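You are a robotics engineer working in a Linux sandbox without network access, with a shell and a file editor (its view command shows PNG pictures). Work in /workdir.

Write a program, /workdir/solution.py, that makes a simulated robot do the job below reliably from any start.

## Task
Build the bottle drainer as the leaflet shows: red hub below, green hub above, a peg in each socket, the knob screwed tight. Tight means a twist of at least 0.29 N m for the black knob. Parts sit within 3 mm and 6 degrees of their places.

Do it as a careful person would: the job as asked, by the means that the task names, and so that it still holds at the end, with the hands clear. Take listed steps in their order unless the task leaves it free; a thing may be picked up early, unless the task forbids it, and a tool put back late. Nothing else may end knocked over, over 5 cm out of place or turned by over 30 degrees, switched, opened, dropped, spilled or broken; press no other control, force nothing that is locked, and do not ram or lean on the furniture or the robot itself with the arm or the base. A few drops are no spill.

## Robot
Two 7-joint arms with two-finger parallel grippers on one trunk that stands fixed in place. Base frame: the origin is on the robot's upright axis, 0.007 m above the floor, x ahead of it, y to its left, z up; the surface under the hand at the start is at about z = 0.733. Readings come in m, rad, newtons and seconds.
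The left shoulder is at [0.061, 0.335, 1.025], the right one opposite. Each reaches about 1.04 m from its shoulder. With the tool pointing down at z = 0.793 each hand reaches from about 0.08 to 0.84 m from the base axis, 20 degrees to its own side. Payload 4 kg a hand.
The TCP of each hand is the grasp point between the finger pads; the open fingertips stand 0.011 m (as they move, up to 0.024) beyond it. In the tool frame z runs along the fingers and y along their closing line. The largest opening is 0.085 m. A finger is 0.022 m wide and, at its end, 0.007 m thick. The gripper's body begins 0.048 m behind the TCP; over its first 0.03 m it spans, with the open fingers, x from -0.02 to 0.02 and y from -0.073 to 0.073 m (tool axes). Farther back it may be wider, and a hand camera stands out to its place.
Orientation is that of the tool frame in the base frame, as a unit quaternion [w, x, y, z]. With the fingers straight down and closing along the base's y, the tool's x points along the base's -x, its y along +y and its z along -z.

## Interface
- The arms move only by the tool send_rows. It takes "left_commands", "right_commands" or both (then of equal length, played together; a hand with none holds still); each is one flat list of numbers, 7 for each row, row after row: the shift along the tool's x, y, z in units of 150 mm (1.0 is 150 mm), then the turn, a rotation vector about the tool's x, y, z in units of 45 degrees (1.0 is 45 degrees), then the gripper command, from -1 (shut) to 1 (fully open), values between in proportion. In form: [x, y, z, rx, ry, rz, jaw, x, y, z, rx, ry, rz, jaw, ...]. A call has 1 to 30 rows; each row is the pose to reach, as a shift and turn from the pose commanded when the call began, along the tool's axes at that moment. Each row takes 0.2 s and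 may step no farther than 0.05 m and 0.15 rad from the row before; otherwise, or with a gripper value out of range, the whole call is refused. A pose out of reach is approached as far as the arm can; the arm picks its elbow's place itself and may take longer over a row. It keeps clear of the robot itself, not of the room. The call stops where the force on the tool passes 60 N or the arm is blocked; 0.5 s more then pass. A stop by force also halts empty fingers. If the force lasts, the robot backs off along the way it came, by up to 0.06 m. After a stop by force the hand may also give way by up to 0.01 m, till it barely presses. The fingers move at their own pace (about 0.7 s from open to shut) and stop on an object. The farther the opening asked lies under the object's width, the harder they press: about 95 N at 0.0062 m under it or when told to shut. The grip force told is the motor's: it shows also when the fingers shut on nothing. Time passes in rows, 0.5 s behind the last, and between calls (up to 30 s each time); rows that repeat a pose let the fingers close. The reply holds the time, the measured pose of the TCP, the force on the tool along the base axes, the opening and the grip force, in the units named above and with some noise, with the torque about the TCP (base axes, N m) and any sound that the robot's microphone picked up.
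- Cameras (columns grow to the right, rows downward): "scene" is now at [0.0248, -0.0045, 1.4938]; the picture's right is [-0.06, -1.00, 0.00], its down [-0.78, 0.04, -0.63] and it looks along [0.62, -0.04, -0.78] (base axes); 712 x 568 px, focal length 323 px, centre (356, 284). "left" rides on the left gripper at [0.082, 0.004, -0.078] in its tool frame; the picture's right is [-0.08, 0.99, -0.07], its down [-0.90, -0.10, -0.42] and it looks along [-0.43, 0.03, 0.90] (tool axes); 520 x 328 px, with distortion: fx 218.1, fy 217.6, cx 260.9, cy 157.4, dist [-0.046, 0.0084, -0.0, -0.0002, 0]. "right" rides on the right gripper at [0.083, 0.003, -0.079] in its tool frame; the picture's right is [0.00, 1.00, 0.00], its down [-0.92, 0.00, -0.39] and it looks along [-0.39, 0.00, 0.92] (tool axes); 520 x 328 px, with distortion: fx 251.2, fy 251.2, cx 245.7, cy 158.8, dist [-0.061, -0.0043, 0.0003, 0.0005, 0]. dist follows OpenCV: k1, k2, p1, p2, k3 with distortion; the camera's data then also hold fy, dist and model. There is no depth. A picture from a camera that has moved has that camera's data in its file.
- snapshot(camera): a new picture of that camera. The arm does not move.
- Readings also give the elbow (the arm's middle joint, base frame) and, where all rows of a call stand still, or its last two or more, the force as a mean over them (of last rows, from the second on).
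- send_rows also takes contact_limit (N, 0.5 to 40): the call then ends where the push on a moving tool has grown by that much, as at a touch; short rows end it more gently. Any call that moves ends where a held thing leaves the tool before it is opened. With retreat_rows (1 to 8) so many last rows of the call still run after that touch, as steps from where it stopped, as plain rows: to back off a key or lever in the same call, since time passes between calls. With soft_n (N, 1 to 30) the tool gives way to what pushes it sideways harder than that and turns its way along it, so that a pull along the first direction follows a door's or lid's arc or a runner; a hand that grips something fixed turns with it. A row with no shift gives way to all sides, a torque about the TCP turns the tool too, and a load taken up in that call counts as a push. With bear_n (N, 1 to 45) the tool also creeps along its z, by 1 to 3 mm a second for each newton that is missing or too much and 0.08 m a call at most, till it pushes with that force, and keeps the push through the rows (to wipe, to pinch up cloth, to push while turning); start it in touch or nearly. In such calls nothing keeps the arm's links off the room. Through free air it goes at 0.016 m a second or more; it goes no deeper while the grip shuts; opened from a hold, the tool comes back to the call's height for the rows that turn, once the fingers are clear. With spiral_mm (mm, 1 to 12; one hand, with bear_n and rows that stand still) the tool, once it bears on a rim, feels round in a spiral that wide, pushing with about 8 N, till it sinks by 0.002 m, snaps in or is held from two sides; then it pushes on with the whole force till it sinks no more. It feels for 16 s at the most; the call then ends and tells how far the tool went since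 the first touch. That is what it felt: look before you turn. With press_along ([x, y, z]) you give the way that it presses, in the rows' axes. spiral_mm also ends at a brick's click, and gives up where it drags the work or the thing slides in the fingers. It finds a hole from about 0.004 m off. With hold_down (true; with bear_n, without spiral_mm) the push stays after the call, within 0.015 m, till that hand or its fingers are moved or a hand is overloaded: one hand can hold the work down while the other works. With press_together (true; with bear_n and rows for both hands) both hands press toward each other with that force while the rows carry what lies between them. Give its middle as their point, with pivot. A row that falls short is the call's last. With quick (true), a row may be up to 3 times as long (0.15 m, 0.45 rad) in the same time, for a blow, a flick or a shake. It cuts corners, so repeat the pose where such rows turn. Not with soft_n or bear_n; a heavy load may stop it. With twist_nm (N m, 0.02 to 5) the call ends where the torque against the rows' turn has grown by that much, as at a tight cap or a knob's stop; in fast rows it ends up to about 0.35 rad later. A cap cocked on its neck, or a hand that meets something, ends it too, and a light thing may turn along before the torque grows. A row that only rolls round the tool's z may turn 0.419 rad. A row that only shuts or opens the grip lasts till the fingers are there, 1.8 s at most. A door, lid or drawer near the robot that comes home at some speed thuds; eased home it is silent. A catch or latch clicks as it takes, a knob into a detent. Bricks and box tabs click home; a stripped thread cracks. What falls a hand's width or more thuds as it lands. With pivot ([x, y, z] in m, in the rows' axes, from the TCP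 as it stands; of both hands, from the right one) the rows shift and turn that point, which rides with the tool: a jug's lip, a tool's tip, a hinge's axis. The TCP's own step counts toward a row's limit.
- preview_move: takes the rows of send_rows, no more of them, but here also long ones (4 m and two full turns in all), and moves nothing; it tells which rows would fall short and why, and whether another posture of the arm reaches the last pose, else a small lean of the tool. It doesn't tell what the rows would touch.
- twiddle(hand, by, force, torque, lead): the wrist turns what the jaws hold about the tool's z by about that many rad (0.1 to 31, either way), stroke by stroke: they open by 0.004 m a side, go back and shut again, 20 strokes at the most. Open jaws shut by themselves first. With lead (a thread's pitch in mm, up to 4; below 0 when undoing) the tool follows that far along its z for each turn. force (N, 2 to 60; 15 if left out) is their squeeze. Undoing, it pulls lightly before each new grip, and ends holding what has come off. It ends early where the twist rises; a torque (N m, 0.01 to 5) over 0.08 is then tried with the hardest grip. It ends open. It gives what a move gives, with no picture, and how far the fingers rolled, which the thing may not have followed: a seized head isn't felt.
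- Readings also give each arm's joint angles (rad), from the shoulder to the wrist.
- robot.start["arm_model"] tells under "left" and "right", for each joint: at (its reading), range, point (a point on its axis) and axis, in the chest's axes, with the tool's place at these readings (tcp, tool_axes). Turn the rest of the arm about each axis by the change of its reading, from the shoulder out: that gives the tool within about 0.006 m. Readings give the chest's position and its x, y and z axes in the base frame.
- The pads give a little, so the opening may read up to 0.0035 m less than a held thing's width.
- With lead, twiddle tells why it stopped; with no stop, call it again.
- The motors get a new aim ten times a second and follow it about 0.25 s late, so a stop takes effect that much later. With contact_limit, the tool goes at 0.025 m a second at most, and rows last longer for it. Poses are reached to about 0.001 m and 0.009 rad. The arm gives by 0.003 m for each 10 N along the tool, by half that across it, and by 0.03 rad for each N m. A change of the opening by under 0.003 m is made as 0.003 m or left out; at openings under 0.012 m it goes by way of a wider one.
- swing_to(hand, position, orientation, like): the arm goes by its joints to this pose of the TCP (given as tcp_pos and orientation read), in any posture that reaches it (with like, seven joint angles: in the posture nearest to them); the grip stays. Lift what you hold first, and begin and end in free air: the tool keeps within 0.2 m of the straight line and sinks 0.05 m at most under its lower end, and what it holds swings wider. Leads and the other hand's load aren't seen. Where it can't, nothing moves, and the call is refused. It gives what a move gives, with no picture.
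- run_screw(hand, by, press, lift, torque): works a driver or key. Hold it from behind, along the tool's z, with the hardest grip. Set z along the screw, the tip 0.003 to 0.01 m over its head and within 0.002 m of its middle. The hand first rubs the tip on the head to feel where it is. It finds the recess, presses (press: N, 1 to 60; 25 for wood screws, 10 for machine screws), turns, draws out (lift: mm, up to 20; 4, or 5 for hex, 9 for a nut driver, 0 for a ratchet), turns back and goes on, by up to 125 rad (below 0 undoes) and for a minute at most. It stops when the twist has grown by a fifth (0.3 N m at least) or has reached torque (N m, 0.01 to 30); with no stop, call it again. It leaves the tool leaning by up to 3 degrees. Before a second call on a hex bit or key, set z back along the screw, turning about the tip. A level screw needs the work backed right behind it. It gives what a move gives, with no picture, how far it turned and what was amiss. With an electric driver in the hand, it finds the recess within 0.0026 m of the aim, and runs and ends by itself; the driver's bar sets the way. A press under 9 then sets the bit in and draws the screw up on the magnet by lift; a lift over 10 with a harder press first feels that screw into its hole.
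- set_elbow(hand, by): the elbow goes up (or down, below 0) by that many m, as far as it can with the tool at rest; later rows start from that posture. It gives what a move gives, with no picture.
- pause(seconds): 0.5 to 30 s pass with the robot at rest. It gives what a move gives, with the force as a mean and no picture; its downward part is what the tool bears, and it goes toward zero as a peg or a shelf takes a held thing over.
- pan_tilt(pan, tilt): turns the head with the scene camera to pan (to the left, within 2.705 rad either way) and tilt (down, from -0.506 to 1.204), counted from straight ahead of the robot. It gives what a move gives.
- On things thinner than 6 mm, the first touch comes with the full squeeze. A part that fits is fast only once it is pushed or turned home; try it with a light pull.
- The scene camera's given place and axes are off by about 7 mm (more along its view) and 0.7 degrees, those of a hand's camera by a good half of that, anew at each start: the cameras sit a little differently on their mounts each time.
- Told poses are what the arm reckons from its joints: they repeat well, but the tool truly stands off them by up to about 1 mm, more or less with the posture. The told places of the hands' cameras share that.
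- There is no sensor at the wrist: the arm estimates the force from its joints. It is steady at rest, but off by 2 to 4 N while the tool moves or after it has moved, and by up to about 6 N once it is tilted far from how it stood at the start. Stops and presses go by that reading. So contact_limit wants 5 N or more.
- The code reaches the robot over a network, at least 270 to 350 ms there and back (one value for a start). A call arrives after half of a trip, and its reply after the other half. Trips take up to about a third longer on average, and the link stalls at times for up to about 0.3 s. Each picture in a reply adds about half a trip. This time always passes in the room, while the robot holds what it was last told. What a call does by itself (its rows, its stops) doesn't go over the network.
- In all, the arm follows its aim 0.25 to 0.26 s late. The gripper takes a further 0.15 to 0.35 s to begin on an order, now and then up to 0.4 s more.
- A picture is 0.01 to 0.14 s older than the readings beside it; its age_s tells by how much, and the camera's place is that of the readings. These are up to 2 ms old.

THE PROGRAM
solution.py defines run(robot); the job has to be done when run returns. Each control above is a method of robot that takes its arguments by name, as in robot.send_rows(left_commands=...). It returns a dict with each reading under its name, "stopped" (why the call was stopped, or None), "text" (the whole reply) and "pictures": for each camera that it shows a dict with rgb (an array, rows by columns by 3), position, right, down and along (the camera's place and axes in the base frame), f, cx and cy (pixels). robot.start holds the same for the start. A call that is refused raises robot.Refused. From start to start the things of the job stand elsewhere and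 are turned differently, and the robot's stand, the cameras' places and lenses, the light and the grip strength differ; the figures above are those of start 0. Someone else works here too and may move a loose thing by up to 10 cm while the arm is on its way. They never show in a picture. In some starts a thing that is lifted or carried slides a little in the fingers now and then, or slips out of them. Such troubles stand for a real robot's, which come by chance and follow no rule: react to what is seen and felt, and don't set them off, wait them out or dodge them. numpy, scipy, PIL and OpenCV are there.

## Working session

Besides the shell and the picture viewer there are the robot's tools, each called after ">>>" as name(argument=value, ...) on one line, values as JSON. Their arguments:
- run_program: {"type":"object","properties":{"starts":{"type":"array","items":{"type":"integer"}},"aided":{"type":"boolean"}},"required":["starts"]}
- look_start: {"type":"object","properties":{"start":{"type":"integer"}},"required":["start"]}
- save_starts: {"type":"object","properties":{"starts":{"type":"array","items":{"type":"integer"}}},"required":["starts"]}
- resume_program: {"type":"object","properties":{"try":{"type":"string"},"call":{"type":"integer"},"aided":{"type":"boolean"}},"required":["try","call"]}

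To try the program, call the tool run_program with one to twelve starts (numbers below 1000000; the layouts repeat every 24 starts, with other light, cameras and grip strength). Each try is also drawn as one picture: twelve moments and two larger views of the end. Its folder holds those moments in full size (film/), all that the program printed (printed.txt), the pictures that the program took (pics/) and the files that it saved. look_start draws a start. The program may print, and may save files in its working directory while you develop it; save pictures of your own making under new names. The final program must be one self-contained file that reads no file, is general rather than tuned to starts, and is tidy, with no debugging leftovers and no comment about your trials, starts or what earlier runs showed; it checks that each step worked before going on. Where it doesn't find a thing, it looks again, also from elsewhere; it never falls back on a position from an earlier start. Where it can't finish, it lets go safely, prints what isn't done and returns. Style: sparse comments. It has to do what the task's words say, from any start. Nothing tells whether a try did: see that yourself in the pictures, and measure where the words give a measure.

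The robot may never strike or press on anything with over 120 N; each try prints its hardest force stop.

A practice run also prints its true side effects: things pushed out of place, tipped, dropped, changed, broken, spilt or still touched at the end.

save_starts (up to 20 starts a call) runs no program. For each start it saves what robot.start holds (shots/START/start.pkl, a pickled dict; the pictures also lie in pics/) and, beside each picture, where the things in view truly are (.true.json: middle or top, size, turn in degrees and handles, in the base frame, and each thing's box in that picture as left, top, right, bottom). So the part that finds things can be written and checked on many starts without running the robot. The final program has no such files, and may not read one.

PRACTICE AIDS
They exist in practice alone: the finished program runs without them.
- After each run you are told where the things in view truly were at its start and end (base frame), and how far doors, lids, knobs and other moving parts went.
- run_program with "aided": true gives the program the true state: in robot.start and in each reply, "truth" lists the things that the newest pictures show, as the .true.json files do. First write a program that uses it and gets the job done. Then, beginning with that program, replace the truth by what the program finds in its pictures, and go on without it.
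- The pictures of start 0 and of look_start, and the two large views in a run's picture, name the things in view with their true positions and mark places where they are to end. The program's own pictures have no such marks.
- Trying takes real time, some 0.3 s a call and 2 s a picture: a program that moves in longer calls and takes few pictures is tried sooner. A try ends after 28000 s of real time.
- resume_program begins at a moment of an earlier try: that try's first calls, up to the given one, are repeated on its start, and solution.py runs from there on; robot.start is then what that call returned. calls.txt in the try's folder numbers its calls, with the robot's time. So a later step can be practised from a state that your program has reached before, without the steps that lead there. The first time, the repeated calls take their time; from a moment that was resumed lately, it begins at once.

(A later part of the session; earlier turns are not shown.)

```bash
cd /workdir; cat > dev/exp_lib.py <<'E'
import numpy as np, pickle, time, os
from scipy.spatial.transform import Rotation as Rot
np.set_printoptions(precision=4,suppress=True,linewidth=200)
DOWN=np.diag([-1.,1,-1]); UP=np.array([0,0,1.]); d=np.radians
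def rz(a): return Rot.from_rotvec([0,0,a]).as_matrix()
def ry(a): return Rot.from_rotvec([0,a,0]).as_matrix()
def ori(az,tilt): return rz(d(az))@ry(-d(tilt))@DOWN
def pose(r,h):
    q=r[h+'_orientation']; return np.array(r[h+'_tcp_pos']),Rot.from_quat([*q[1:],q[0]]).as_matrix()
class A:
    def __init__(s,robot):
        s.r=robot; s.last=robot.start; s.cmd={h:pose(robot.start,h) for h in('left','right')}; s.jaw={h:robot.start[h+'_width']/.0425-1 if robot.start[h+'_grasp_force']<5 else -1 for h in('left','right')}; s.log=[]; s.n=0
    def tell(s,h,tag):
        r=s.last; pm,Rm=pose(r,h); s.n+=1
        skip=('time','left_','right_','chest','head pan')
        print(s.n,tag,h[0],r['time'],'err',np.round((pm-s.cmd[h][0])*1e3,1),'F',r[h+'_ft_force'],'T',r[h+'_wrist_torque'],'w',r[h+'_width'],r[h+'_grasp_force'],'q',np.round(r[h+'_joint angles'],1),[l for l in r['text'].split('\n') if not l.startswith(skip) and 'joints allow' not in l])
    def sync(s,h): s.cmd[h]=pose(s.last,h)
    def move(s,h,p=None,R=None,w=None,step=.04,tag='move',hold=0,**kw):
        if w is not None: s.jaw[h]=w/.0425-1
        p0,R0=s.cmd[h]; p=p0 if p is None else p; R=R0 if R is None else R
        dd=R0.T@(np.array(p)-p0); w=Rot.from_matrix(R0.T@R).as_rotvec()
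        n=max(1,int(np.ceil(max(np.linalg.norm(dd)/step,np.linalg.norm(w)/.14)))); rows=[]
        for i in list(range(1,n+1))+[n]*hold: rows+=[*(dd*i/n/.15),*(w*i/n/(np.pi/4)),min(1,s.jaw[h])]
        s.last=s.r.send_rows(**{h+'_commands':[float(x) for x in rows]},**kw)
        s.cmd[h]=(np.array(p),R); s.tell(h,tag); pm,Rm=pose(s.last,h)
        if s.last['stopped'] or 'bear_n' in kw or np.linalg.norm(pm-p)>.004 or Rot.from_matrix(Rm@R.T).magnitude()>.03: s.sync(h)
        return s.last
    def snap(s,c,tag):
        r=s.r.snapshot(camera=c); r['tag']=tag; r['last']=s.last; s.log.append(r); s.n+=1; return r
    def truth(s,*names):
        T={}
        for t in s.snap('scene','scene')['truth']: T.setdefault(t['name'],[]).append(t)
        for n in names: print('   ',[(t['centre'],t['yaw'],t['tilt']) for t in T.get(n,[])])
        return T
E
cat dev/exp_lib.py - > solution.py <<'E'
def hub(a,h,name,T,A1,A2,zend):
    t=T[name][0]; B=T['drainer base'][0]; z0=.733
    A2=A2+((A1+B['yaw']-t['yaw']-A2+30)%60-30); print(A2)
    R=ori(A1,48); p=np.array([*t['centre'][:2],z0+.07])
    a.move(h,p-R[:,2]*.08+UP*.1,R,w=.085); a.move(h,p-R[:,2]*.06,R); a.snap(h,'pre'); a.move(h,p,R,step=.02); a.snap(h,'at')
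    a.move(h,w=0,tag='grip'); a.snap(h,'gripped'); a.move(h,p+UP*.23); a.snap(h,'lifted')
    q=np.array([*B['centre'][:2],z0+.07+.225]); a.move(h,q,ori(A2,48)); a.snap(h,'over'); a.truth(name)
    a.move(h,q-UP*.045,contact_limit=8,step=.005,tag='down'); a.snap(h,'down'); a.truth(name,'drainer base')
    q[2]=z0+.07+zend-.005; a.move(h,q,contact_limit=10,step=.01,tag='down'); print(a.last[h+'_tcp_pos']); a.snap(h,'down'); a.truth(name,'drainer base')
    a.move(h,w=.07,tag='open'); p,R=a.cmd[h]; a.move(h,p-R[:,2]*.07); a.snap(h,'after'); a.move(h,a.cmd[h][0]+UP*.05); a.truth(name,'drainer base')
def run(robot):
    a=A(robot); T=a.truth(); z0=.733
    a.move('right',[.45,-.42,1.05],ori(-40,0))
    hub(a,'left','red hub',T,-45,-65,.027)
    a.move('left',[.4,.4,1.05],ori(-45,0))
    T=a.truth('red hub'); c=np.array(T['red hub'][0]['centre'])-UP*.0432; yaw=T['red hub'][0]['yaw']
    h='right'
    for k,(xy,az) in enumerate([((.630,-.226),yaw+120),((.656,-.185),yaw+180),((.672,-.254),yaw+60)]):
        R=ori(-33-(0 if k!=2 else 90),0); p=np.array([*xy,.868-.008])
        a.move(h,p+UP*.12,R,w=.035); a.move(h,p+UP*.04); a.snap(h,'pegpre'); a.move(h,p,step=.02); a.snap(h,'pegat'); a.move(h,w=0,tag='grip'); a.snap(h,'peggrip')
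        a.move(h,p+UP*.01,step=.003,tag='pull',hold=2); a.move(h,p+UP*.15); a.snap(h,'peglift')
        e=np.array([np.cos(d(az)),np.sin(d(az)),0]); ax=e*np.sin(d(40))+UP*np.cos(d(40)); m=c+e*.0464+UP*.0385
        R=Rot.from_rotvec(np.cross(UP,e)*d(40)).as_matrix()@R; q=m+ax*.119
        a.move(h,q+ax*.02+UP*.1,R); a.move(h,q+ax*.02); a.move(h,q+ax*.01,hold=2); a.snap(h,'sock')
        a.move(h,q-ax*.045,contact_limit=7,step=.003,tag='in'); print('depth',(q-a.last[h+'_tcp_pos'])@ax); a.snap(h,'in')
        a.move(h,bear_n=[10,20,30][k],spiral_mm=3,hold=5,tag='spiral'); print('depth',(q-a.last[h+'_tcp_pos'])@ax); a.snap(h,'in2')
        a.move(h,w=.03,tag='open'); a.move(h,a.cmd[h][0]+ax*.05); a.snap(h,'out'); a.move(h,a.cmd[h][0]+UP*.09)
        T2=a.truth('drainer base'); print([(t,(m-t['centre'])@ax+.0634) for t in T2['white peg'] if t['tilt']>5])
    hub(a,'right','green hub',T,-30,0,.027+.0864)
    pickle.dump(a.log,open('log.pkl','wb'))
E
```

```text
(no output)
```

>>> run_program(starts=[0], aided=true)

```text
start 0: the program ran to its end; ended at 213 s after 119 calls; force stops 0; side effects: none; picture: runs/006_start0/film.png
truly, at the start (base frame, m): drainer base middle [0.585, -0.01, 0.84], turned -24.0 degrees; white peg middle [0.623, 0.249, 0.805], turned -14.0 degrees; white peg middle [0.667, 0.224, 0.805], turned -27.0 degrees; white peg middle [0.711, 0.198, 0.805], turned -54.0 degrees; white peg middle [0.599, 0.207, 0.805], turned -73.0 degrees; white peg middle [0.643, 0.181, 0.805], turned 96.0 degrees; white peg middle [0.687, 0.156, 0.805], turned 144.0 degrees; red hub middle [0.512, 0.261, 0.776], turned 116.0 degrees; white peg middle [0.656, -0.185, 0.805], turned 107.0 degrees; white peg middle [0.699, -0.213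, 0.805], turned 166.0 degrees; white peg middle [0.741, -0.24, 0.805], turned 108.0 degrees; white peg middle [0.63, -0.226, 0.805], turned 69.0 degrees; white peg middle [0.672, -0.254, 0.805], turned -112.0 degrees; white peg middle [0.715, -0.281, 0.805], turned -170.0 degrees; green hub middle [0.413, -0.284, 0.776], turned -129.0 degrees; black knob middle [0.68, -0.413, 0.75], turned 158.0 degrees
truly, at the end (base frame, m): drainer base middle [0.585, -0.009, 0.84], turned -24.0 degrees; white peg middle [0.623, 0.249, 0.805], turned -14.0 degrees; white peg middle [0.667, 0.224, 0.805], turned -27.0 degrees; white peg middle [0.711, 0.198, 0.805], turned -54.0 degrees; white peg middle [0.599, 0.207, 0.805], turned -73.0 degrees; white peg middle [0.643, 0.181, 0.805], turned 96.0 degrees; white peg middle [0.687, 0.156, 0.805], turned 144.0 degrees; red hub middle [0.586, -0.009, 0.807], turned 96.0 degrees; white peg middle [0.593, -0.081, 0.827], turned 111.0 degrees; white peg middle [0.698, -0.213, 0.805], turned 166.0 degrees; white peg middle [0.741, -0.24, 0.805], turned 108.0 degrees; white peg middle [0.528, -0.051, 0.827], turned 78.0 degrees; white peg middle [0.521, 0.02, 0.827], turned -111.0 degrees; white peg middle [0.714, -0.281, 0.805], turned -170.0 degrees; green hub middle [0.413, -0.284, 0.776], turned -129.0 degrees; black knob middle [0.68, -0.413, 0.75], turned 158.0 degrees
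, 0.012, 0.127], 'yaw': 78.0, 'tilt': 43, 'foot_top_z': [0.775, 0.879]}, np.float64(0.050964792940607385)), ({'name': 'white peg', 'centre': [0.521, 0.02, 0.827], 'size': [0.012, 0.012, 0.127], 'yaw': -111.0, 'tilt': 42, 'foot_top_z': [0.776, 0.878]}, np.float64(0.028291668538402717))]
15.0
97 move r 183.4 err [ 0.4 -0.1  0.3] F [0.9, -0.1, 0.6] T [-0.18, 0.28, 0.04] w 0.0852 0.1 q [1.1 0.2 0.  2.5 1.1 0.9 0.6] []
98 move r 188.3 err [-5.   4.7 57.6] F [1.3, -1.5, 1.4] T [0.07, 0.29, 0.12] w 0.0848 0.1 q [ 0.2  1.  -1.5  2.5  1.3  1.9  0. ] ['right hand out of reach, approached as far as the arm can: row 2 (row 2: joint 4 at its end (1 is at the shoulder); short by 0.02 m and 0.0 rad)']
100 move r 189.7 err [-39.7  26.   90.1] F [0.9, -1.1, 1.3] T [0.04, 0.3, 0.31] w 0.0848 0.2 q [ 0.2  1.1 -1.5  2.5  1.3  2.  -0. ] ['right hand out of reach, approached as far as the arm can: row 1 (row 1: joint 4 at its end (1 is at the shoulder); short by 0.01 m and 0.0 rad)']
102 grip r 191.9 err [0.  0.  0.1] F [0.6, -1.1, 1.4] T [0.09, 0.12, 0.1] w 0.0 71.4 q [ 0.2  1.1 -1.5  2.5  1.3  2.  -0. ] []
104 move r 194.8 err [ 0.7  1.  -1.1] F [0.1, 0.0, 1.0] T [-0.26, 0.2, 0.29] w 0.0 71.6 q [-0.4  0.7 -1.8  2.3  1.3  1.8  0.7] []
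106 move r 197.9 err [ 0.2  2.1 -1.6] F [3.1, 0.0, -0.8] T [-0.01, 0.38, 0.18] w 0.0 71.5 q [-0.1  1.  -1.6  1.8  1.8  1.4  1.6] []
    [([0.413, -0.284, 0.776], -129.0, 0)]
109 down r 202.4 err [-0.4  0.5 -1.5] F [1.7, -1.8, 0.2] T [0.15, 0.13, 0.32] w 0.0 71.7 q [-0.1  1.  -1.5  1.9  1.9  1.4  1.5] []
    [([0.413, -0.284, 0.776], -129.0, 0)]
    [([0.585, -0.009, 0.84], -24.0, 0)]
112 down r 205.4 err [ 0.3  0.6 52.5] F [1.1, -1.8, 1.1] T [-0.06, 0.11, 0.29] w 0.0 84.3 q [-0.1  1.1 -1.5  1.9  2.   1.4  1.4] ["stopped in row 4 (right hand): the force on the tool changed by as much as was asked; the commanded pose now lies on the row's line, as far along as the tool got"]
[0.5853, -0.0094, 0.9639]
    [([0.413, -0.284, 0.776], -129.0, 0)]
    [([0.585, -0.009, 0.84], -24.0, 0)]
115 open r 208.3 err [-0.2  0.  -0.3] F [1.6, -1.8, 0.0] T [0.25, 0.18, 0.47] w 0.07 0.1 q [-0.1  1.1 -1.5  1.9  2.   1.4  1.5] []
116 move r 209.6 err [ 0.  -0.1  0.5] F [2.2, -0.7, -0.2] T [0.03, 0.24, 0.35] w 0.07 0.0 q [-0.1  0.9 -1.6  2.   1.8  1.4  1.4] []
118 move r 212.0 err [-0.6  0.2 -0.9] F [1.8, -1.8, 1.1] T [0.08, 0.47, 0.46] w 0.07 0.0 q [-0.1  0.9 -1.7  1.9  1.7  1.4  1.5] []
    [([0.413, -0.284, 0.776], -129.0, 0)]
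    [([0.585, -0.009, 0.84], -24.0, 0)]
```

```bash
cd /workdir; grep -v ' move ' runs/006_start0/printed.txt | sed 's/the force on the tool changed by as much as was asked.*/TOUCH/; s/q \[[^]]*\]//' | grep -v "'name'" | cut -c1-420 | head -34; python3 - <<'E'
import pickle,cv2,numpy as np
L=pickle.load(open('runs/006_start0/log.pkl','rb'))
L=[r for r in L if r['tag']!='scene']
g=[]
for i in [0,3,4,6,7,8,11,12,14]:
    r=L[i]; im=list(r['pictures'].values())[0]['rgb'][...,::-1].copy(); cv2.putText(im,r['tag'],(10,25),0,.7,(255,255,255),1); g.append(im)
cv2.imwrite('view/a.png',np.vstack([np.hstack(g[i:i+3]) for i in range(0,9,3)]))
E
```

```text
-65.0
8 grip l 12.7 err [-0.1  0.2  0.1] F [0.9, 1.1, 0.3] T [-0.24, -0.05, -0.22] w 0.046 89.2  []
    [([0.585, -0.011, 1.001], 96.0, 0)]
15 down l 21.7 err [-0.1 -0.7 17.8] F [-0.1, 3.3, 0.6] T [0.22, 0.04, -0.11] w 0.046 89.2  ["stopped in row 8 (left hand): TOUCH
    [([0.585, -0.011, 0.974], 96.0, 0)]
    [([0.585, -0.01, 0.84], -24.0, 0)]
18 down l 30.6 err [0.5 0.5 8.6] F [-1.0, 0.8, 0.7] T [-0.03, -0.18, -0.13] w 0.046 89.6  ["stopped in row 18 (left hand): TOUCH
[0.5855, -0.0095, 0.8336]
    [([0.586, -0.01, 0.807], 96.0, 0)]
    [([0.585, -0.01, 0.84], -24.0, 0)]
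21 open l 32.9 err [0.1 0.  0.1] F [-0.2, 0.1, 1.3] T [-0.02, -0.2, -0.12] w 0.07 0.0  []
    [([0.586, -0.01, 0.807], 96.0, 0)]
    [([0.585, -0.01, 0.84], -24.0, 0)]
    [([0.586, -0.01, 0.807], 96.0, 0)]
33 grip r 48.6 err [-0.7  0.7  0.6] F [1.1, -0.5, -1.0] T [-0.18, -0.05, 0.13] w 0.012 94.5  []
35 pull r 51.0 err [-0.6  0.5  0.5] F [1.0, -0.7, -1.7] T [-0.05, 0.0, -0.04] w 0.012 94.8  []
42 in r 64.5 err [-10.   -6.1  12.8] F [1.6, -0.7, -0.2] T [-0.08, 0.34, 0.22] w 0.012 95.0  ["stopped in row 16 (right hand): TOUCH
depth 0.027702579651487452
44 spiral r 82.1 err [-0.7  0.  -0.5] F [-3.0, -5.0, 6.1] T [0.06, 0.01, 0.38] w 0.012 94.4  ['the right tool went since the first touch: [-0.0009, 0.0, -0.0007]']
depth 0.027721583603039956
46 open r 84.3 err [0.1 0.  0. ] F [1.1, -1.3, -0.7] T [0.14, -0.12, 0.27] w 0.03 0.0  []
    [([0.585, -0.01, 0.84], -24.0, 0)]
56 grip r 95.9 err [ 0.6 -0.3  0.7] F [1.8, -0.8, 0.6] T [0.01, 0.25, 0.21] w 0.012 94.9  []
58 pull r 98.3 err [ 1.2 -0.8  0.7] F [1.1, -1.1, -0.2] T [0.06, 0.15, 0.18] w 0.012 95.0  []
65 in r 109.7 err [  2.4 -10.8  12.6] F [1.7, -2.8, 0.0] T [0.27, 0.23, 0.26] w 0.012 94.7  ["stopped in row 17 (right hand): TOUCH
depth 0.02824327154486425
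67 spiral r 127.5 err [-1.8 -0.5  0. ] F [1.0, -5.6, 6.8] T [0.02, 0.16, 0.21] w 0.012 94.9  ['the right tool went since the first touch: [-0.0018, -0.0007, -0.0004]']
depth 0.028044579650798335
69 open r 129.9 err [-0.1  0.   0. ] F [0.2, -0.5, 1.2] T [0.12, 0.17, 0.2] w 0.0296 0.0  []
    [([0.585, -0.009, 0.84], -24.0, 0)]
79 grip r 142.2 err [-0.2  0.6  0.1] F [1.7, -2.0, -0.6] T [0.13, 0.21, 0.32] w 0.012 94.5  []
81 pull r 144.6 err [-0.6  0.9 -0.5] F [1.4, -3.0, -0.5] T [0.35, 0.26, 0.1] w 0.012 94.6  []
88 in r 156.7 err [-10.7   5.2  12. ] F [-0.5, -1.2, 1.8] T [0.04, 0.21, 0.35] w 0.012 94.6  ["stopped in row 16 (right hand): TOUCH
depth 0.0281850517785381
```

View /workdir/view/a.png

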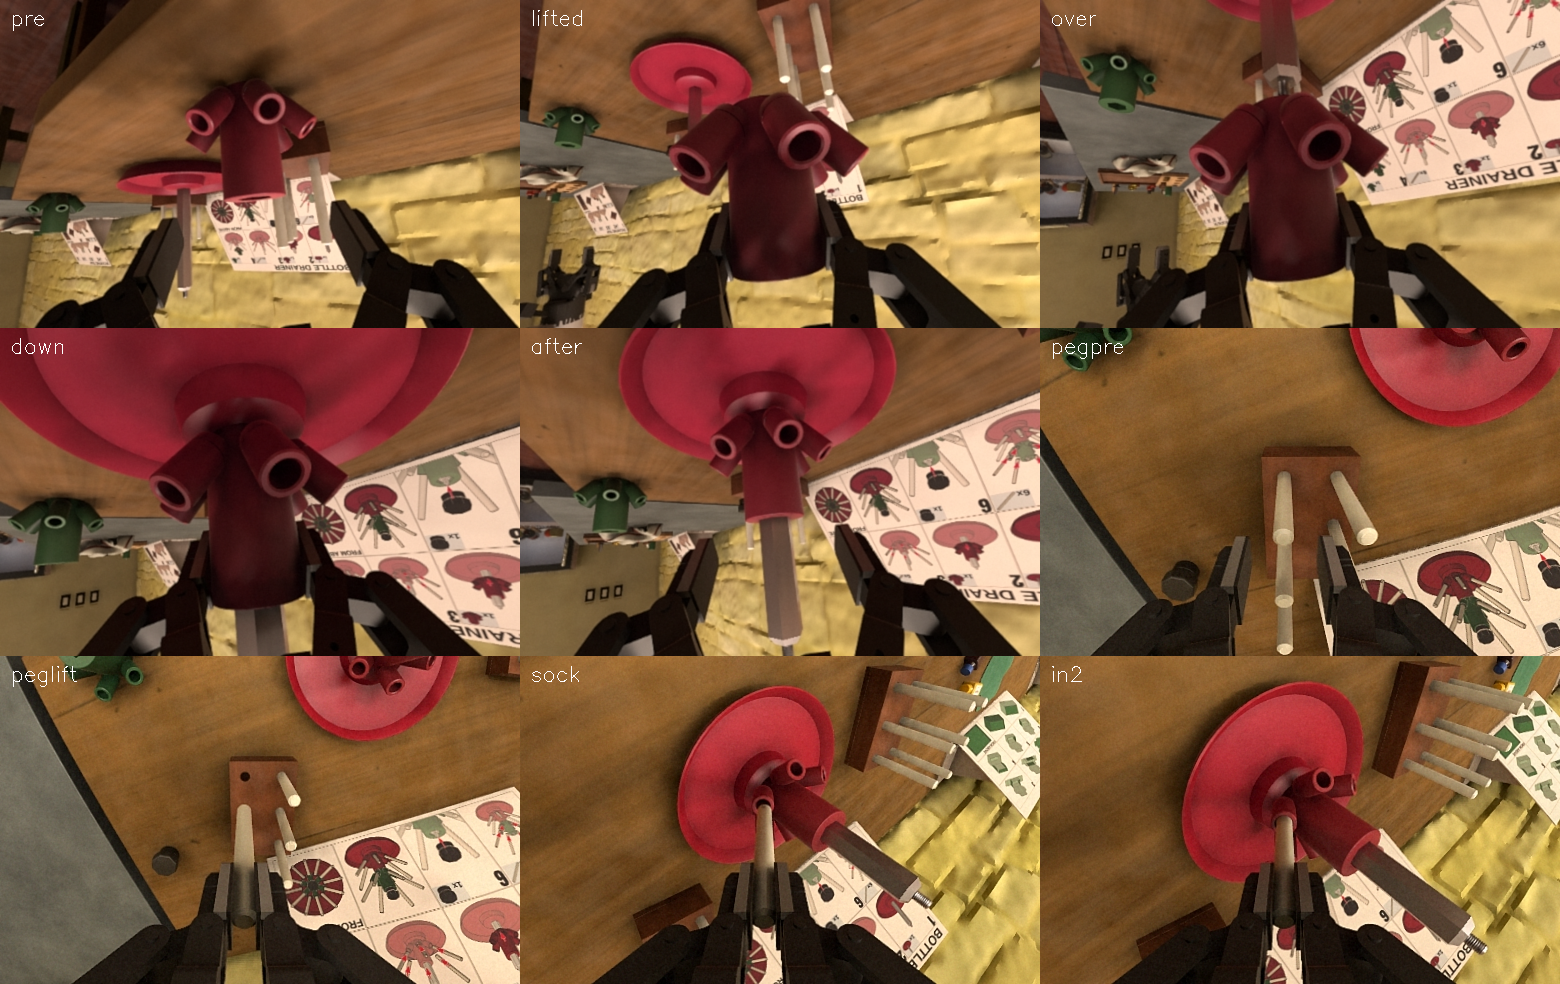

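```bash
cd /workdir; cat dev/exp_lib.py - > solution.py <<'E'
def run(robot):
    a=A(robot); T=a.truth(); z0=.733; h='right'; p0,R=a.cmd[h]
    for f in (10,20,30,44):
        a.move(h,bear_n=f,hold=8,tag='bear'); print('depth',(a.last[h+'_tcp_pos']-p0)@R[:,2]); T2=a.truth('drainer base','red hub'); print([(t['centre'],t['tilt']) for t in T2['white peg'] if t['tilt']>5])
    a.move(h,w=.03,tag='open'); a.move(h,a.cmd[h][0]-R[:,2]*.05); a.move(h,a.cmd[h][0]+UP*.09)
    T=a.truth('drainer base','red hub');print([(t['centre'],t['tilt']) for t in T['white peg'] if t['tilt']>5])
    name='green hub'; t=T[name][0]; B=T['drainer base'][0]; A1=-40; A2=-30
    A2=A2+((A1+B['yaw']-t['yaw']-A2+30)%60-30)
    R=ori(A1,10); p=np.array([*t['centre'][:2],z0+.073])
    a.move(h,p+UP*.1,R,w=.085); a.move(h,p,R,step=.02)
    a.move(h,w=0,tag='grip'); a.snap(h,'gripped'); a.move(h,p+UP*.23)
    q=np.array([*B['centre'][:2],z0+.073+.225]); a.move(h,q,ori(A2,10)); a.snap(h,'over')
    q[2]=z0+.073+.112
    for i in range(3): a.move(h,q,contact_limit=10,step=.01,tag='down')
    a.move(h,bear_n=44,hold=8,tag='bear')
    a.move(h,w=.07,tag='open'); a.move(h,a.cmd[h][0]+UP*.07); T=a.truth(name,'red hub','drainer base'); B=T['drainer base'][0]
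    R=ori(158-180-45,0); p=np.array([.68,-.413,z0+.037])
    a.move(h,p+UP*.24,R); a.move(h,p+UP*.05); a.snap(h,'kpre'); a.move(h,p,step=.02); a.move(h,w=0,tag='grip'); a.snap(h,'kgrip'); a.move(h,p+UP*.24); a.snap(h,'klift')
    q=np.array([*B['centre'][:2],z0+.037+.225]); a.move(h,q+UP*.015); a.move(h,q,hold=2); a.snap(h,'kover'); a.truth('black knob')
    a.move(h,q-UP*.025,contact_limit=7,step=.002,tag='kdown'); print(a.last[h+'_tcp_pos']); a.truth('black knob')
    a.move(h,bear_n=10,spiral_mm=3,hold=3,tag='spiral'); print(a.last[h+'_tcp_pos']); a.truth('black knob')
    for i in range(4):
        a.last=robot.twiddle(hand=h,by=12,force=25,torque=.35,lead=1.5); a.tell(h,'twiddle'); a.truth('black knob','drainer base')
    a.sync(h); a.move(h,a.cmd[h][0]+UP*.06,w=.08); a.snap(h,'end')
    pickle.dump(a.log,open('log.pkl','wb'))
E
```

```text
(no output)
```

>>> resume_program(try="006_start0", call=89, aided=true)

```text
start 0: the program ran to its end; ended at 444 s after 53 calls; force stops 0; side effects: none; picture: runs/007_start0/film.png
truly, at the start (base frame, m): drainer base middle [0.585, -0.01, 0.84], turned -24.0 degrees; white peg middle [0.623, 0.249, 0.805], turned -14.0 degrees; white peg middle [0.667, 0.224, 0.805], turned -27.0 degrees; white peg middle [0.711, 0.198, 0.805], turned -54.0 degrees; white peg middle [0.599, 0.207, 0.805], turned -73.0 degrees; white peg middle [0.643, 0.181, 0.805], turned 96.0 degrees; white peg middle [0.687, 0.156, 0.805], turned 144.0 degrees; red hub middle [0.512, 0.261, 0.776], turned 116.0 degrees; white peg middle [0.656, -0.185, 0.805], turned 107.0 degrees; white peg middle [0.699, -0.213, 0.805], turned 166.0 degrees; white peg middle [0.741, -0.24, 0.805], turned 108.0 degrees; white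 peg middle [0.63, -0.226, 0.805], turned 69.0 degrees; white peg middle [0.672, -0.254, 0.805], turned -112.0 degrees; white peg middle [0.715, -0.281, 0.805], turned -170.0 degrees; green hub middle [0.413, -0.284, 0.776], turned -129.0 degrees; black knob middle [0.68, -0.413, 0.75], turned 158.0 degrees
truly, at the end (base frame, m): drainer base middle [0.586, -0.008, 0.84], turned -35.0 degrees; white peg middle [0.623, 0.249, 0.805], turned -14.0 degrees; white peg middle [0.667, 0.224, 0.805], turned -27.0 degrees; white peg middle [0.711, 0.198, 0.805], turned -54.0 degrees; white peg middle [0.599, 0.207, 0.805], turned -73.0 degrees; white peg middle [0.643, 0.181, 0.805], turned 96.0 degrees; white peg middle [0.687, 0.156, 0.805], turned 144.0 degrees; red hub middle [0.587, -0.008, 0.807], turned 85.0 degrees; white peg middle [0.58, -0.08, 0.827], turned 100.0 degrees; white peg middle [0.698, -0.213, 0.805], turned 166.0 degrees; white peg middle [0.741, -0.24, 0.805], turned 108.0 degrees; white peg middle [0.521, -0.038, 0.827], turned 67.0 degrees; white peg middle [0.528, 0.033, 0.827], turned -134.0 degrees; white peg middle [0.714, -0.281, 0.805], turned -170.0 degrees; green hub middle [0.587, -0.008, 0.893], turned -155.0 degrees; black knob middle [0.586, -0.008, 0.953], turned -171.0 degrees
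, 1.1] T [0.29, 0.44, 0.21] w 0.0708 0.0 q [-0.4  1.1 -0.6  1.1  0.6  1.1  1.8] []
32 grip r 213.4 err [-1.5 -0.1 -0.3] F [2.3, -2.6, 0.9] T [0.31, 0.45, 0.23] w 0.042 87.1 q [-0.4  1.1 -0.6  1.1  0.6  1.1  1.8] []
34 move r 215.9 err [-1.5  0.2 -0.3] F [-0.5, -1.2, 0.8] T [0.04, -0.04, 0.18] w 0.042 87.4 q [-0.3  0.9 -0.6  0.7  0.5  1.6  1.9] []
36 move r 219.4 err [ 0.8 -0.4 -0.5] F [0.4, -1.4, 0.6] T [-0.09, 0.08, 0.29] w 0.042 86.8 q [ 0.3  0.9 -0.6  0.8  0.5  1.6  1.2] []
37 move r 220.8 err [-0.4  0.4 -0.1] F [0.8, -1.3, 0.0] T [0.0, 0.1, 0.19] w 0.042 86.4 q [ 0.3  0.9 -0.6  0.8  0.5  1.6  1.2] []
    [([0.585, -0.009, 0.975], 158.0, 0)]
40 kdown r 224.7 err [-0.2 -0.7  9.9] F [-1.0, -2.4, 1.6] T [0.2, -0.07, 0.13] w 0.042 86.7 q [ 0.3  0.9 -0.6  0.9  0.5  1.5  1.2] ["stopped in row 11 (right hand): the force on the tool changed by as much as was asked; the commanded pose now lies on the row's line, as far along as the tool got"]
[0.5848, -0.0097, 0.9799]
    [([0.585, -0.01, 0.961], 158.0, 0)]
42 spiral r 242.5 err [0.2 0.2 0. ] F [2.0, -7.1, 8.2] T [-0.3, -0.01, 0.25] w 0.042 86.0 q [ 0.3  0.9 -0.6  0.8  0.5  1.5  1.2] ['the right tool went since the first touch: [0.0002, 0.0002, 0.0001]']
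[0.585, -0.0095, 0.9799]
    [([0.585, -0.009, 0.961], 159.0, 0)]
44 twiddle r 294.1 err [ 0.1 -0.2 -1.2] F [2.1, -1.4, 0.0] T [0.18, 0.31, 0.27] w 0.06 0.1 q [ 0.6  0.8  0.   0.9 -0.   1.5 -1.1] ['fingers rolled: 12.008', 'strokes: 5']
    [([0.585, -0.009, 0.958], -170.0, 0)]
    [([0.585, -0.009, 0.84], -24.0, 0)]
46 twiddle r 359.7 err [ 0.  -0.2 -2.8] F [1.0, -1.5, -0.8] T [0.29, 0.03, 0.19] w 0.0612 0.1 q [ 0.5  0.8 -0.   0.9  0.   1.5 -0.6] ['fingers rolled: 12.008', 'strokes: 6']
    [([0.585, -0.009, 0.956], -138.0, 0)]
    [([0.585, -0.009, 0.84], -24.0, 0)]
48 twiddle r 425.3 err [ 0.3 -0.6 -3.3] F [-0.2, -1.3, 0.9] T [0.12, 0.12, 0.16] w 0.0608 0.1 q [ 0.5  0.8 -0.1  0.9  0.1  1.5 -0.1] ['fingers rolled: 12.008', 'strokes: 6']
    [([0.585, -0.009, 0.953], -106.0, 0)]
    [([0.585, -0.009, 0.84], -24.0, 0)]
50 twiddle r 442.2 err [ 1.5  0.6 -2.6] F [-0.2, -0.7, -0.5] T [0.21, 0.11, 0.04] w 0.0608 0.3 q [ 0.6  0.8  0.1  0.9 -0.1  1.5 -1.1] ['fingers rolled: 1.047', 'strokes: 3', 'stopped: the twist at the wrist rose to the torque asked for']
    [([0.586, -0.008, 0.953], -171.0, 0)]
    [([0.586, -0.008, 0.84], -35.0, 0)]
52 move r 443.8 err [-0.2  0.1 -0.3] F [0.7, -1.4, 2.2] T [0.13, 0.13, 0.3] w 0.0808 0.1 q [ 0.6  0.8  0.1  0.7 -0.1  1.7 -1.1] []
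```

```bash
cd /workdir; grep -v ' move ' runs/007_start0/printed.txt | sed 's/the force on the tool changed by as much as was asked.*/TOUCH/; s/q \[[^]]*\]//' | cut -c1-220 | head -36; python3 - <<'E'
import pickle,cv2,numpy as np
L=pickle.load(open('runs/007_start0/log.pkl','rb'))
print([t for t in L[-1]['truth'] if 'knob' in t['name']])
L=[r for r in L if r['tag']!='scene']
g=[]
for i in [0,1,2,3,5,6]:
    r=L[i]; im=list(r['pictures'].values())[0]['rgb'][...,::-1].copy(); cv2.putText(im,r['tag'],(10,25),0,.7,(255,255,255),1); g.append(im)
cv2.imwrite('view/a.png',np.vstack([np.hstack(g[i:i+3]) for i in range(0,6,3)]))
E
```

```text
2 bear r 160.1 err [0.3 0.5 0. ] F [-6.4, -0.7, 8.6] T [-0.21, 0.11, 0.05] w 0.012 94.5  []
depth 4.736265177351201e-05
    [([0.585, -0.009, 0.84], -24.0, 0)]
    [([0.586, -0.01, 0.807], 96.0, 0)]
[([0.593, -0.081, 0.827], 43), ([0.527, -0.051, 0.827], 43), ([0.522, 0.019, 0.828], 40)]
4 bear r 163.2 err [ 0.2  0.9 -0.2] F [-11.8, 0.3, 16.4] T [-0.39, 0.33, 0.01] w 0.012 95.0  []
depth 8.390141940597175e-05
    [([0.585, -0.009, 0.84], -24.0, 0)]
    [([0.586, -0.01, 0.807], 95.0, 0)]
[([0.592, -0.081, 0.827], 43), ([0.527, -0.051, 0.827], 43), ([0.523, 0.02, 0.828], 40)]
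6 bear r 166.2 err [0.1 0.8 0. ] F [-18.4, 1.3, 24.3] T [-0.42, 0.25, -0.03] w 0.012 94.8  []
depth -6.525783856674262e-05
    [([0.585, -0.009, 0.84], -24.0, 0)]
    [([0.586, -0.009, 0.807], 95.0, 0)]
[([0.592, -0.081, 0.827], 43), ([0.527, -0.051, 0.827], 43), ([0.523, 0.02, 0.828], 40)]
8 bear r 169.3 err [ 0.2  1.1 -0.2] F [-26.5, 2.6, 35.3] T [-0.58, 0.27, -0.38] w 0.012 94.7  []
depth -8.08075367965953e-05
    [([0.585, -0.009, 0.84], -24.0, 0)]
    [([0.586, -0.009, 0.807], 95.0, 0)]
[([0.591, -0.081, 0.827], 43), ([0.527, -0.05, 0.827], 43), ([0.523, 0.021, 0.828], 40)]
10 open r 171.9 err [ 0.1 -0.4  0.4] F [-0.4, -0.9, 2.3] T [0.01, 0.19, 0.15] w 0.0304 0.1  []
    [([0.585, -0.009, 0.84], -24.0, 0)]
    [([0.586, -0.01, 0.807], 95.0, 0)]
[([0.592, -0.081, 0.827], 43), ([0.527, -0.051, 0.827], 43), ([0.521, 0.02, 0.827], 43)]
16 grip r 182.5 err [0.4 0.2 0.3] F [2.1, -1.4, 0.4] T [0.07, 0.21, 0.02] w 0.0424 90.8  []
21 down r 193.3 err [ 0.1 -0.8  5.1] F [-1.3, -6.6, 5.8] T [0.02, 0.02, 0.25] w 0.0424 90.8  []
22 down r 194.7 err [ 0.1 -0.8  5.1] F [-1.1, -5.0, 0.6] T [0.19, -0.12, 0.22] w 0.0424 90.9  ["stopped in row 1 (right hand): TOUCH
23 down r 196.2 err [ 0.4 -0.7  5.1] F [-0.4, -3.4, 0.0] T [-0.02, -0.31, 0.17] w 0.0424 91.0  ["stopped in row 1 (right hand): TOUCH
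24 bear r 198.8 err [ 0.5  0.  -0.2] F [-9.7, -2.9, 39.7] T [-0.47, 0.6, 0.21] w 0.0424 91.2  []
25 open r 201.2 err [ 0.1 -0.2  0. ] F [-0.1, -2.0, -0.3] T [0.02, -0.01, 0.16] w 0.0708 0.1  []
    [([0.586, -0.009, 0.893], -145.0, 0)]
    [([0.586, -0.009, 0.807], 95.0, 0)]
    [([0.585, -0.009, 0.84], -25.0, 0)]
32 grip r 213.4 err [-1.5 -0.1 -0.3] F [2.3, -2.6, 0.9] T [0.31, 0.45, 0.23] w 0.042 87.1  []
    [([0.585, -0.009, 0.975], 158.0, 0)]
40 kdown r 224.7 err [-0.2 -0.7  9.9] F [-1.0, -2.4, 1.6] T [0.2, -0.07, 0.13] w 0.042 86.7  ["stopped in row 11 (right hand): TOUCH
[{'name': 'black knob', 'centre': [0.586, -0.008, 0.953], 'size': [0.043, 0.043, 0.035], 'yaw': -171.0, 'tilt': 0, 'foot_top_z': [0.936, 0.97]}]
```

View /workdir/view/a.png

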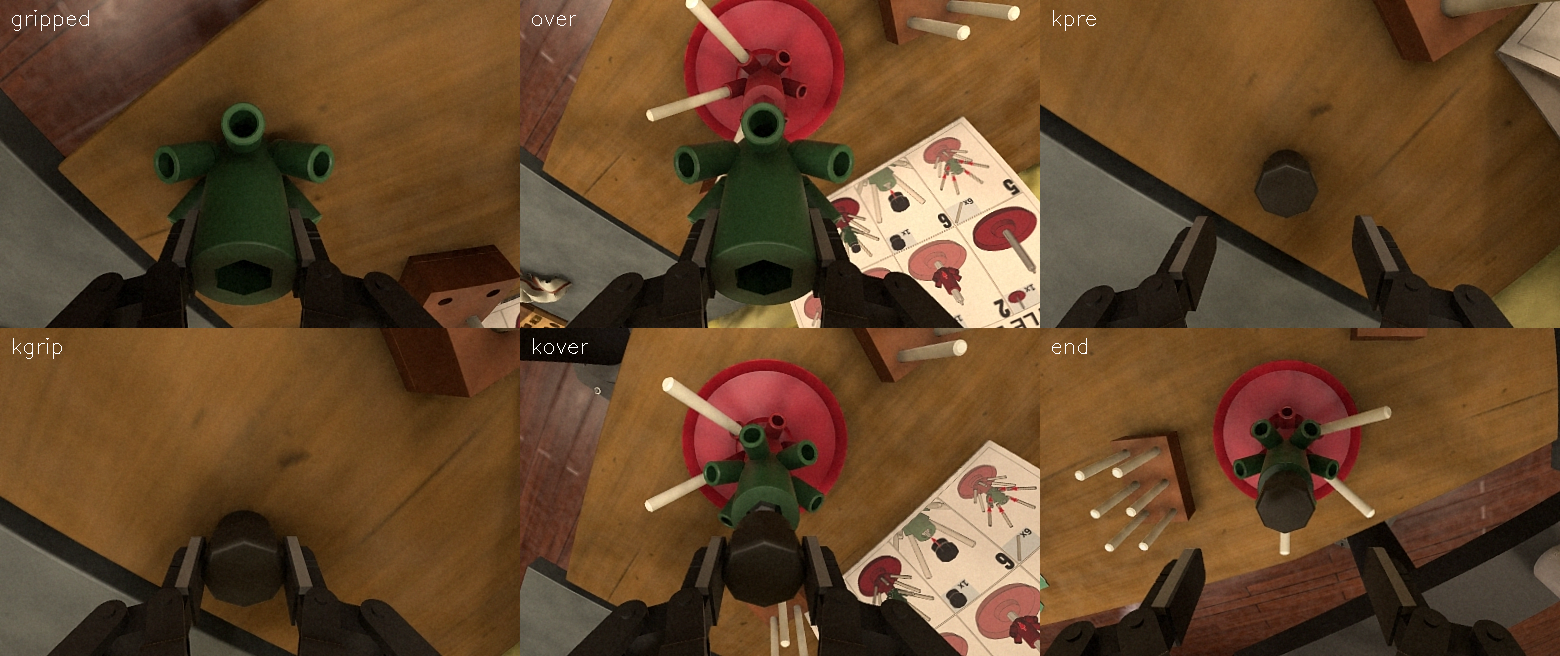

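```bash
cd /workdir; grep -n twiddle runs/007_start0/calls.txt; cat dev/exp_lib.py - > solution.py <<'E'
def run(robot):
    a=A(robot); T=a.truth('black knob'); z0=.733; h='right'; p0,R=a.cmd[h]
    az=np.degrees(np.arctan2(-R[1,0],-R[0,0])); k=T['black knob'][0]['yaw']+22.5; az2=az+90+(k-az)%45
    a.move(h,R=ori(az2,0),w=.06); a.move(h,w=0,tag='grip'); a.move(h,bear_n=40,hold=6,tag='bear',hold_down=True)
    for i in range(30):
        r=robot.send_rows(right_commands=[0,0,0,0,0,2/45,-1,0,0,0,0,0,4/45,-1]+[0,0,0,0,0,6/45,-1]*4,bear_n=40,hold_down=True); a.last=r
        R=pose(r,h)[1]; T=a.truth()
        print(i,round(np.degrees(np.arctan2(-R[1,0],-R[0,0]))-az2,1),r[h+'_ft_force'],r[h+'_wrist_torque'],r[h+'_width'],T['black knob'][0]['yaw'],T['drainer base'][0]['yaw'],[l for l in r['text'].split('\n') if not l.startswith(('time','left','right','chest','head pan'))])
E
```

```text
133:133 294.1 s twiddle
135:135 359.7 s twiddle
137:137 425.3 s twiddle
139:139 442.2 s twiddle
```

>>> resume_program(try="007_start0", call=138, aided=true)

```text
start 0: the program ran to its end; ended at 508 s after 64 calls; force stops 0; side effects: bt knob is still touched; picture: runs/008_start0/film.png
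truly, at the start (base frame, m): drainer base middle [0.585, -0.01, 0.84], turned -24.0 degrees; white peg middle [0.623, 0.249, 0.805], turned -14.0 degrees; white peg middle [0.667, 0.224, 0.805], turned -27.0 degrees; white peg middle [0.711, 0.198, 0.805], turned -54.0 degrees; white peg middle [0.599, 0.207, 0.805], turned -73.0 degrees; white peg middle [0.643, 0.181, 0.805], turned 96.0 degrees; white peg middle [0.687, 0.156, 0.805], turned 144.0 degrees; red hub middle [0.512, 0.261, 0.776], turned 116.0 degrees; white peg middle [0.656, -0.185, 0.805], turned 107.0 degrees; white peg middle [0.699, -0.213, 0.805], turned 166.0 degrees; white peg middle [0.741, -0.24, 0.805], turned 108.0 degrees; white peg middle [0.63, -0.226, 0.805], turned 69.0 degrees; white peg middle [0.672, -0.254, 0.805], turned -112.0 degrees; white peg middle [0.715, -0.281, 0.805], turned -170.0 degrees; green hub middle [0.413, -0.284, 0.776], turned -129.0 degrees; black knob middle [0.68, -0.413, 0.75], turned 158.0 degrees
truly, at the end (base frame, m): drainer base middle [0.587, -0.007, 0.84], turned -106.0 degrees; white peg middle [0.623, 0.249, 0.805], turned -14.0 degrees; white peg middle [0.667, 0.224, 0.805], turned -27.0 degrees; white peg middle [0.711, 0.198, 0.805], turned -54.0 degrees; white peg middle [0.599, 0.207, 0.805], turned -73.0 degrees; white peg middle [0.643, 0.181, 0.805], turned 96.0 degrees; white peg middle [0.687, 0.156, 0.805], turned 144.0 degrees; red hub middle [0.587, -0.008, 0.807], turned 14.0 degrees; white peg middle [0.517, -0.024, 0.827], turned 29.0 degrees; white peg middle [0.698, -0.213, 0.805], turned 166.0 degrees; white peg middle [0.741, -0.24, 0.805], turned 108.0 degrees; white peg middle [0.538, 0.044, 0.827], turned -4.0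 degrees; white peg middle [0.607, 0.061, 0.827], turned 155.0 degrees; white peg middle [0.714, -0.281, 0.805], turned -170.0 degrees; green hub middle [0.587, -0.008, 0.893], turned 134.0 degrees; black knob middle [0.587, -0.007, 0.953], turned 78.0 degrees
    [([0.585, -0.009, 0.953], -106.0, 0)]
2 move r 429.8 err [ 0.5  0.4 -0.1] F [1.9, -0.3, -0.8] T [-0.12, 0.29, 0.18] w 0.0608 0.1 q [ 0.4  0.9 -0.5  0.9  0.4  1.5  1.7] []
3 grip r 432.5 err [0.2 0.1 0.1] F [1.6, -0.4, -0.5] T [-0.15, 0.3, 0.18] w 0.042 89.6 q [ 0.4  0.9 -0.5  0.9  0.4  1.5  1.7] []
4 bear r 434.7 err [0.2 0.1 0. ] F [-3.2, -5.2, 40.0] T [-0.6, 1.05, 0.19] w 0.042 90.3 q [ 0.4  0.9 -0.5  0.9  0.4  1.5  1.7] []
0 -5.9 [-1.1, -4.5, 39.0] [-0.47, 1.12, 0.12] 0.042 -112.0 -25.0 []
1 -12.2 [-3.5, -5.2, 40.1] [-0.56, 0.67, 0.33] 0.042 -118.0 -25.0 []
2 -17.8 [-3.3, -5.0, 39.7] [-0.63, 0.65, 0.31] 0.042 -124.0 -25.0 []
3 -23.8 [-3.1, -5.2, 40.3] [-0.44, 0.91, 0.19] 0.042 -130.0 -25.0 []
4 -30.2 [-3.1, -5.0, 40.1] [-0.59, 1.11, 0.19] 0.042 -136.0 -25.0 []
5 -36.0 [-1.3, -5.4, 39.9] [-0.51, 1.92, 0.12] 0.042 -142.0 -25.0 []
6 -41.8 [-6.7, -6.6, 38.4] [0.36, -0.76, 0.16] 0.042 -148.0 -25.0 []
7 -48.1 [-1.8, -5.3, 41.5] [-0.63, 1.99, 0.34] 0.042 -154.0 -25.0 []
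8 -53.8 [-0.1, -2.8, 32.3] [-0.27, 1.13, -0.05] 0.042 -160.0 -25.0 []
9 -59.6 [-10.0, -6.1, 39.4] [0.54, -1.16, 0.07] 0.042 -166.0 -26.0 []
10 -65.1 [-1.5, -4.0, 41.5] [0.01, 2.36, 0.99] 0.042 -171.0 -28.0 []
11 -70.6 [-8.0, -2.8, 41.9] [-0.69, -0.58, 0.75] 0.042 -176.0 -28.0 []
12 -76.5 [-1.6, -1.4, 40.0] [1.06, 2.52, 0.69] 0.042 178.0 -29.0 []
13 -81.9 [-2.0, -2.6, 42.9] [0.5, 2.84, 1.5] 0.042 173.0 -30.0 []
14 -87.5 [-11.8, -1.0, 39.3] [0.52, -0.47, 1.34] 0.042 167.0 -31.0 []
15 -91.7 [-10.1, -1.8, 40.8] [-0.14, -0.05, 2.06] 0.042 163.0 -31.0 []
16 -101.4 [6.2, 3.2, 35.7] [0.81, -0.15, -0.52] 0.042 153.0 -38.0 []
17 -107.4 [13.8, 2.3, 41.8] [-0.47, 0.42, 0.95] 0.042 147.0 -44.0 []
18 -113.9 [13.8, -0.9, 38.4] [-0.19, -0.37, -0.31] 0.042 141.0 -50.0 []
19 -118.3 [10.3, -5.4, 43.2] [-0.24, 0.36, 1.12] 0.042 137.0 -54.0 []
20 -124.2 [6.7, -9.5, 41.9] [-0.79, 0.3, 0.8] 0.042 131.0 -58.0 []
21 -130.8 [0.0, -1.6, 38.1] [-1.36, -0.4, 1.74] 0.042 125.0 -63.0 []
22 -136.3 [4.1, -9.1, 38.5] [-0.41, -0.15, 1.83] 0.042 119.0 -68.0 []
23 217.1 [1.9, -9.8, 39.5] [1.13, 0.6, 0.47] 0.042 113.0 -73.0 []
24 211.4 [-0.1, -1.1, 35.7] [-0.72, -0.17, 1.03] 0.042 108.0 -78.0 []
25 204.7 [-2.1, -8.7, 42.7] [0.26, 0.6, -0.21] 0.042 101.0 -84.0 []
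26 198.9 [-0.6, 0.9, 33.7] [-1.05, -0.06, 1.6] 0.042 96.0 -89.0 []
27 192.7 [-5.5, 0.0, 35.2] [-0.42, -0.45, 0.19] 0.042 90.0 -95.0 []
28 186.8 [-7.8, -6.9, 45.4] [0.36, 0.82, 0.6] 0.042 84.0 -100.0 []
29 180.7 [-7.6, -5.5, 36.2] [0.9, -1.56, 0.94] 0.042 78.0 -106.0 []
```

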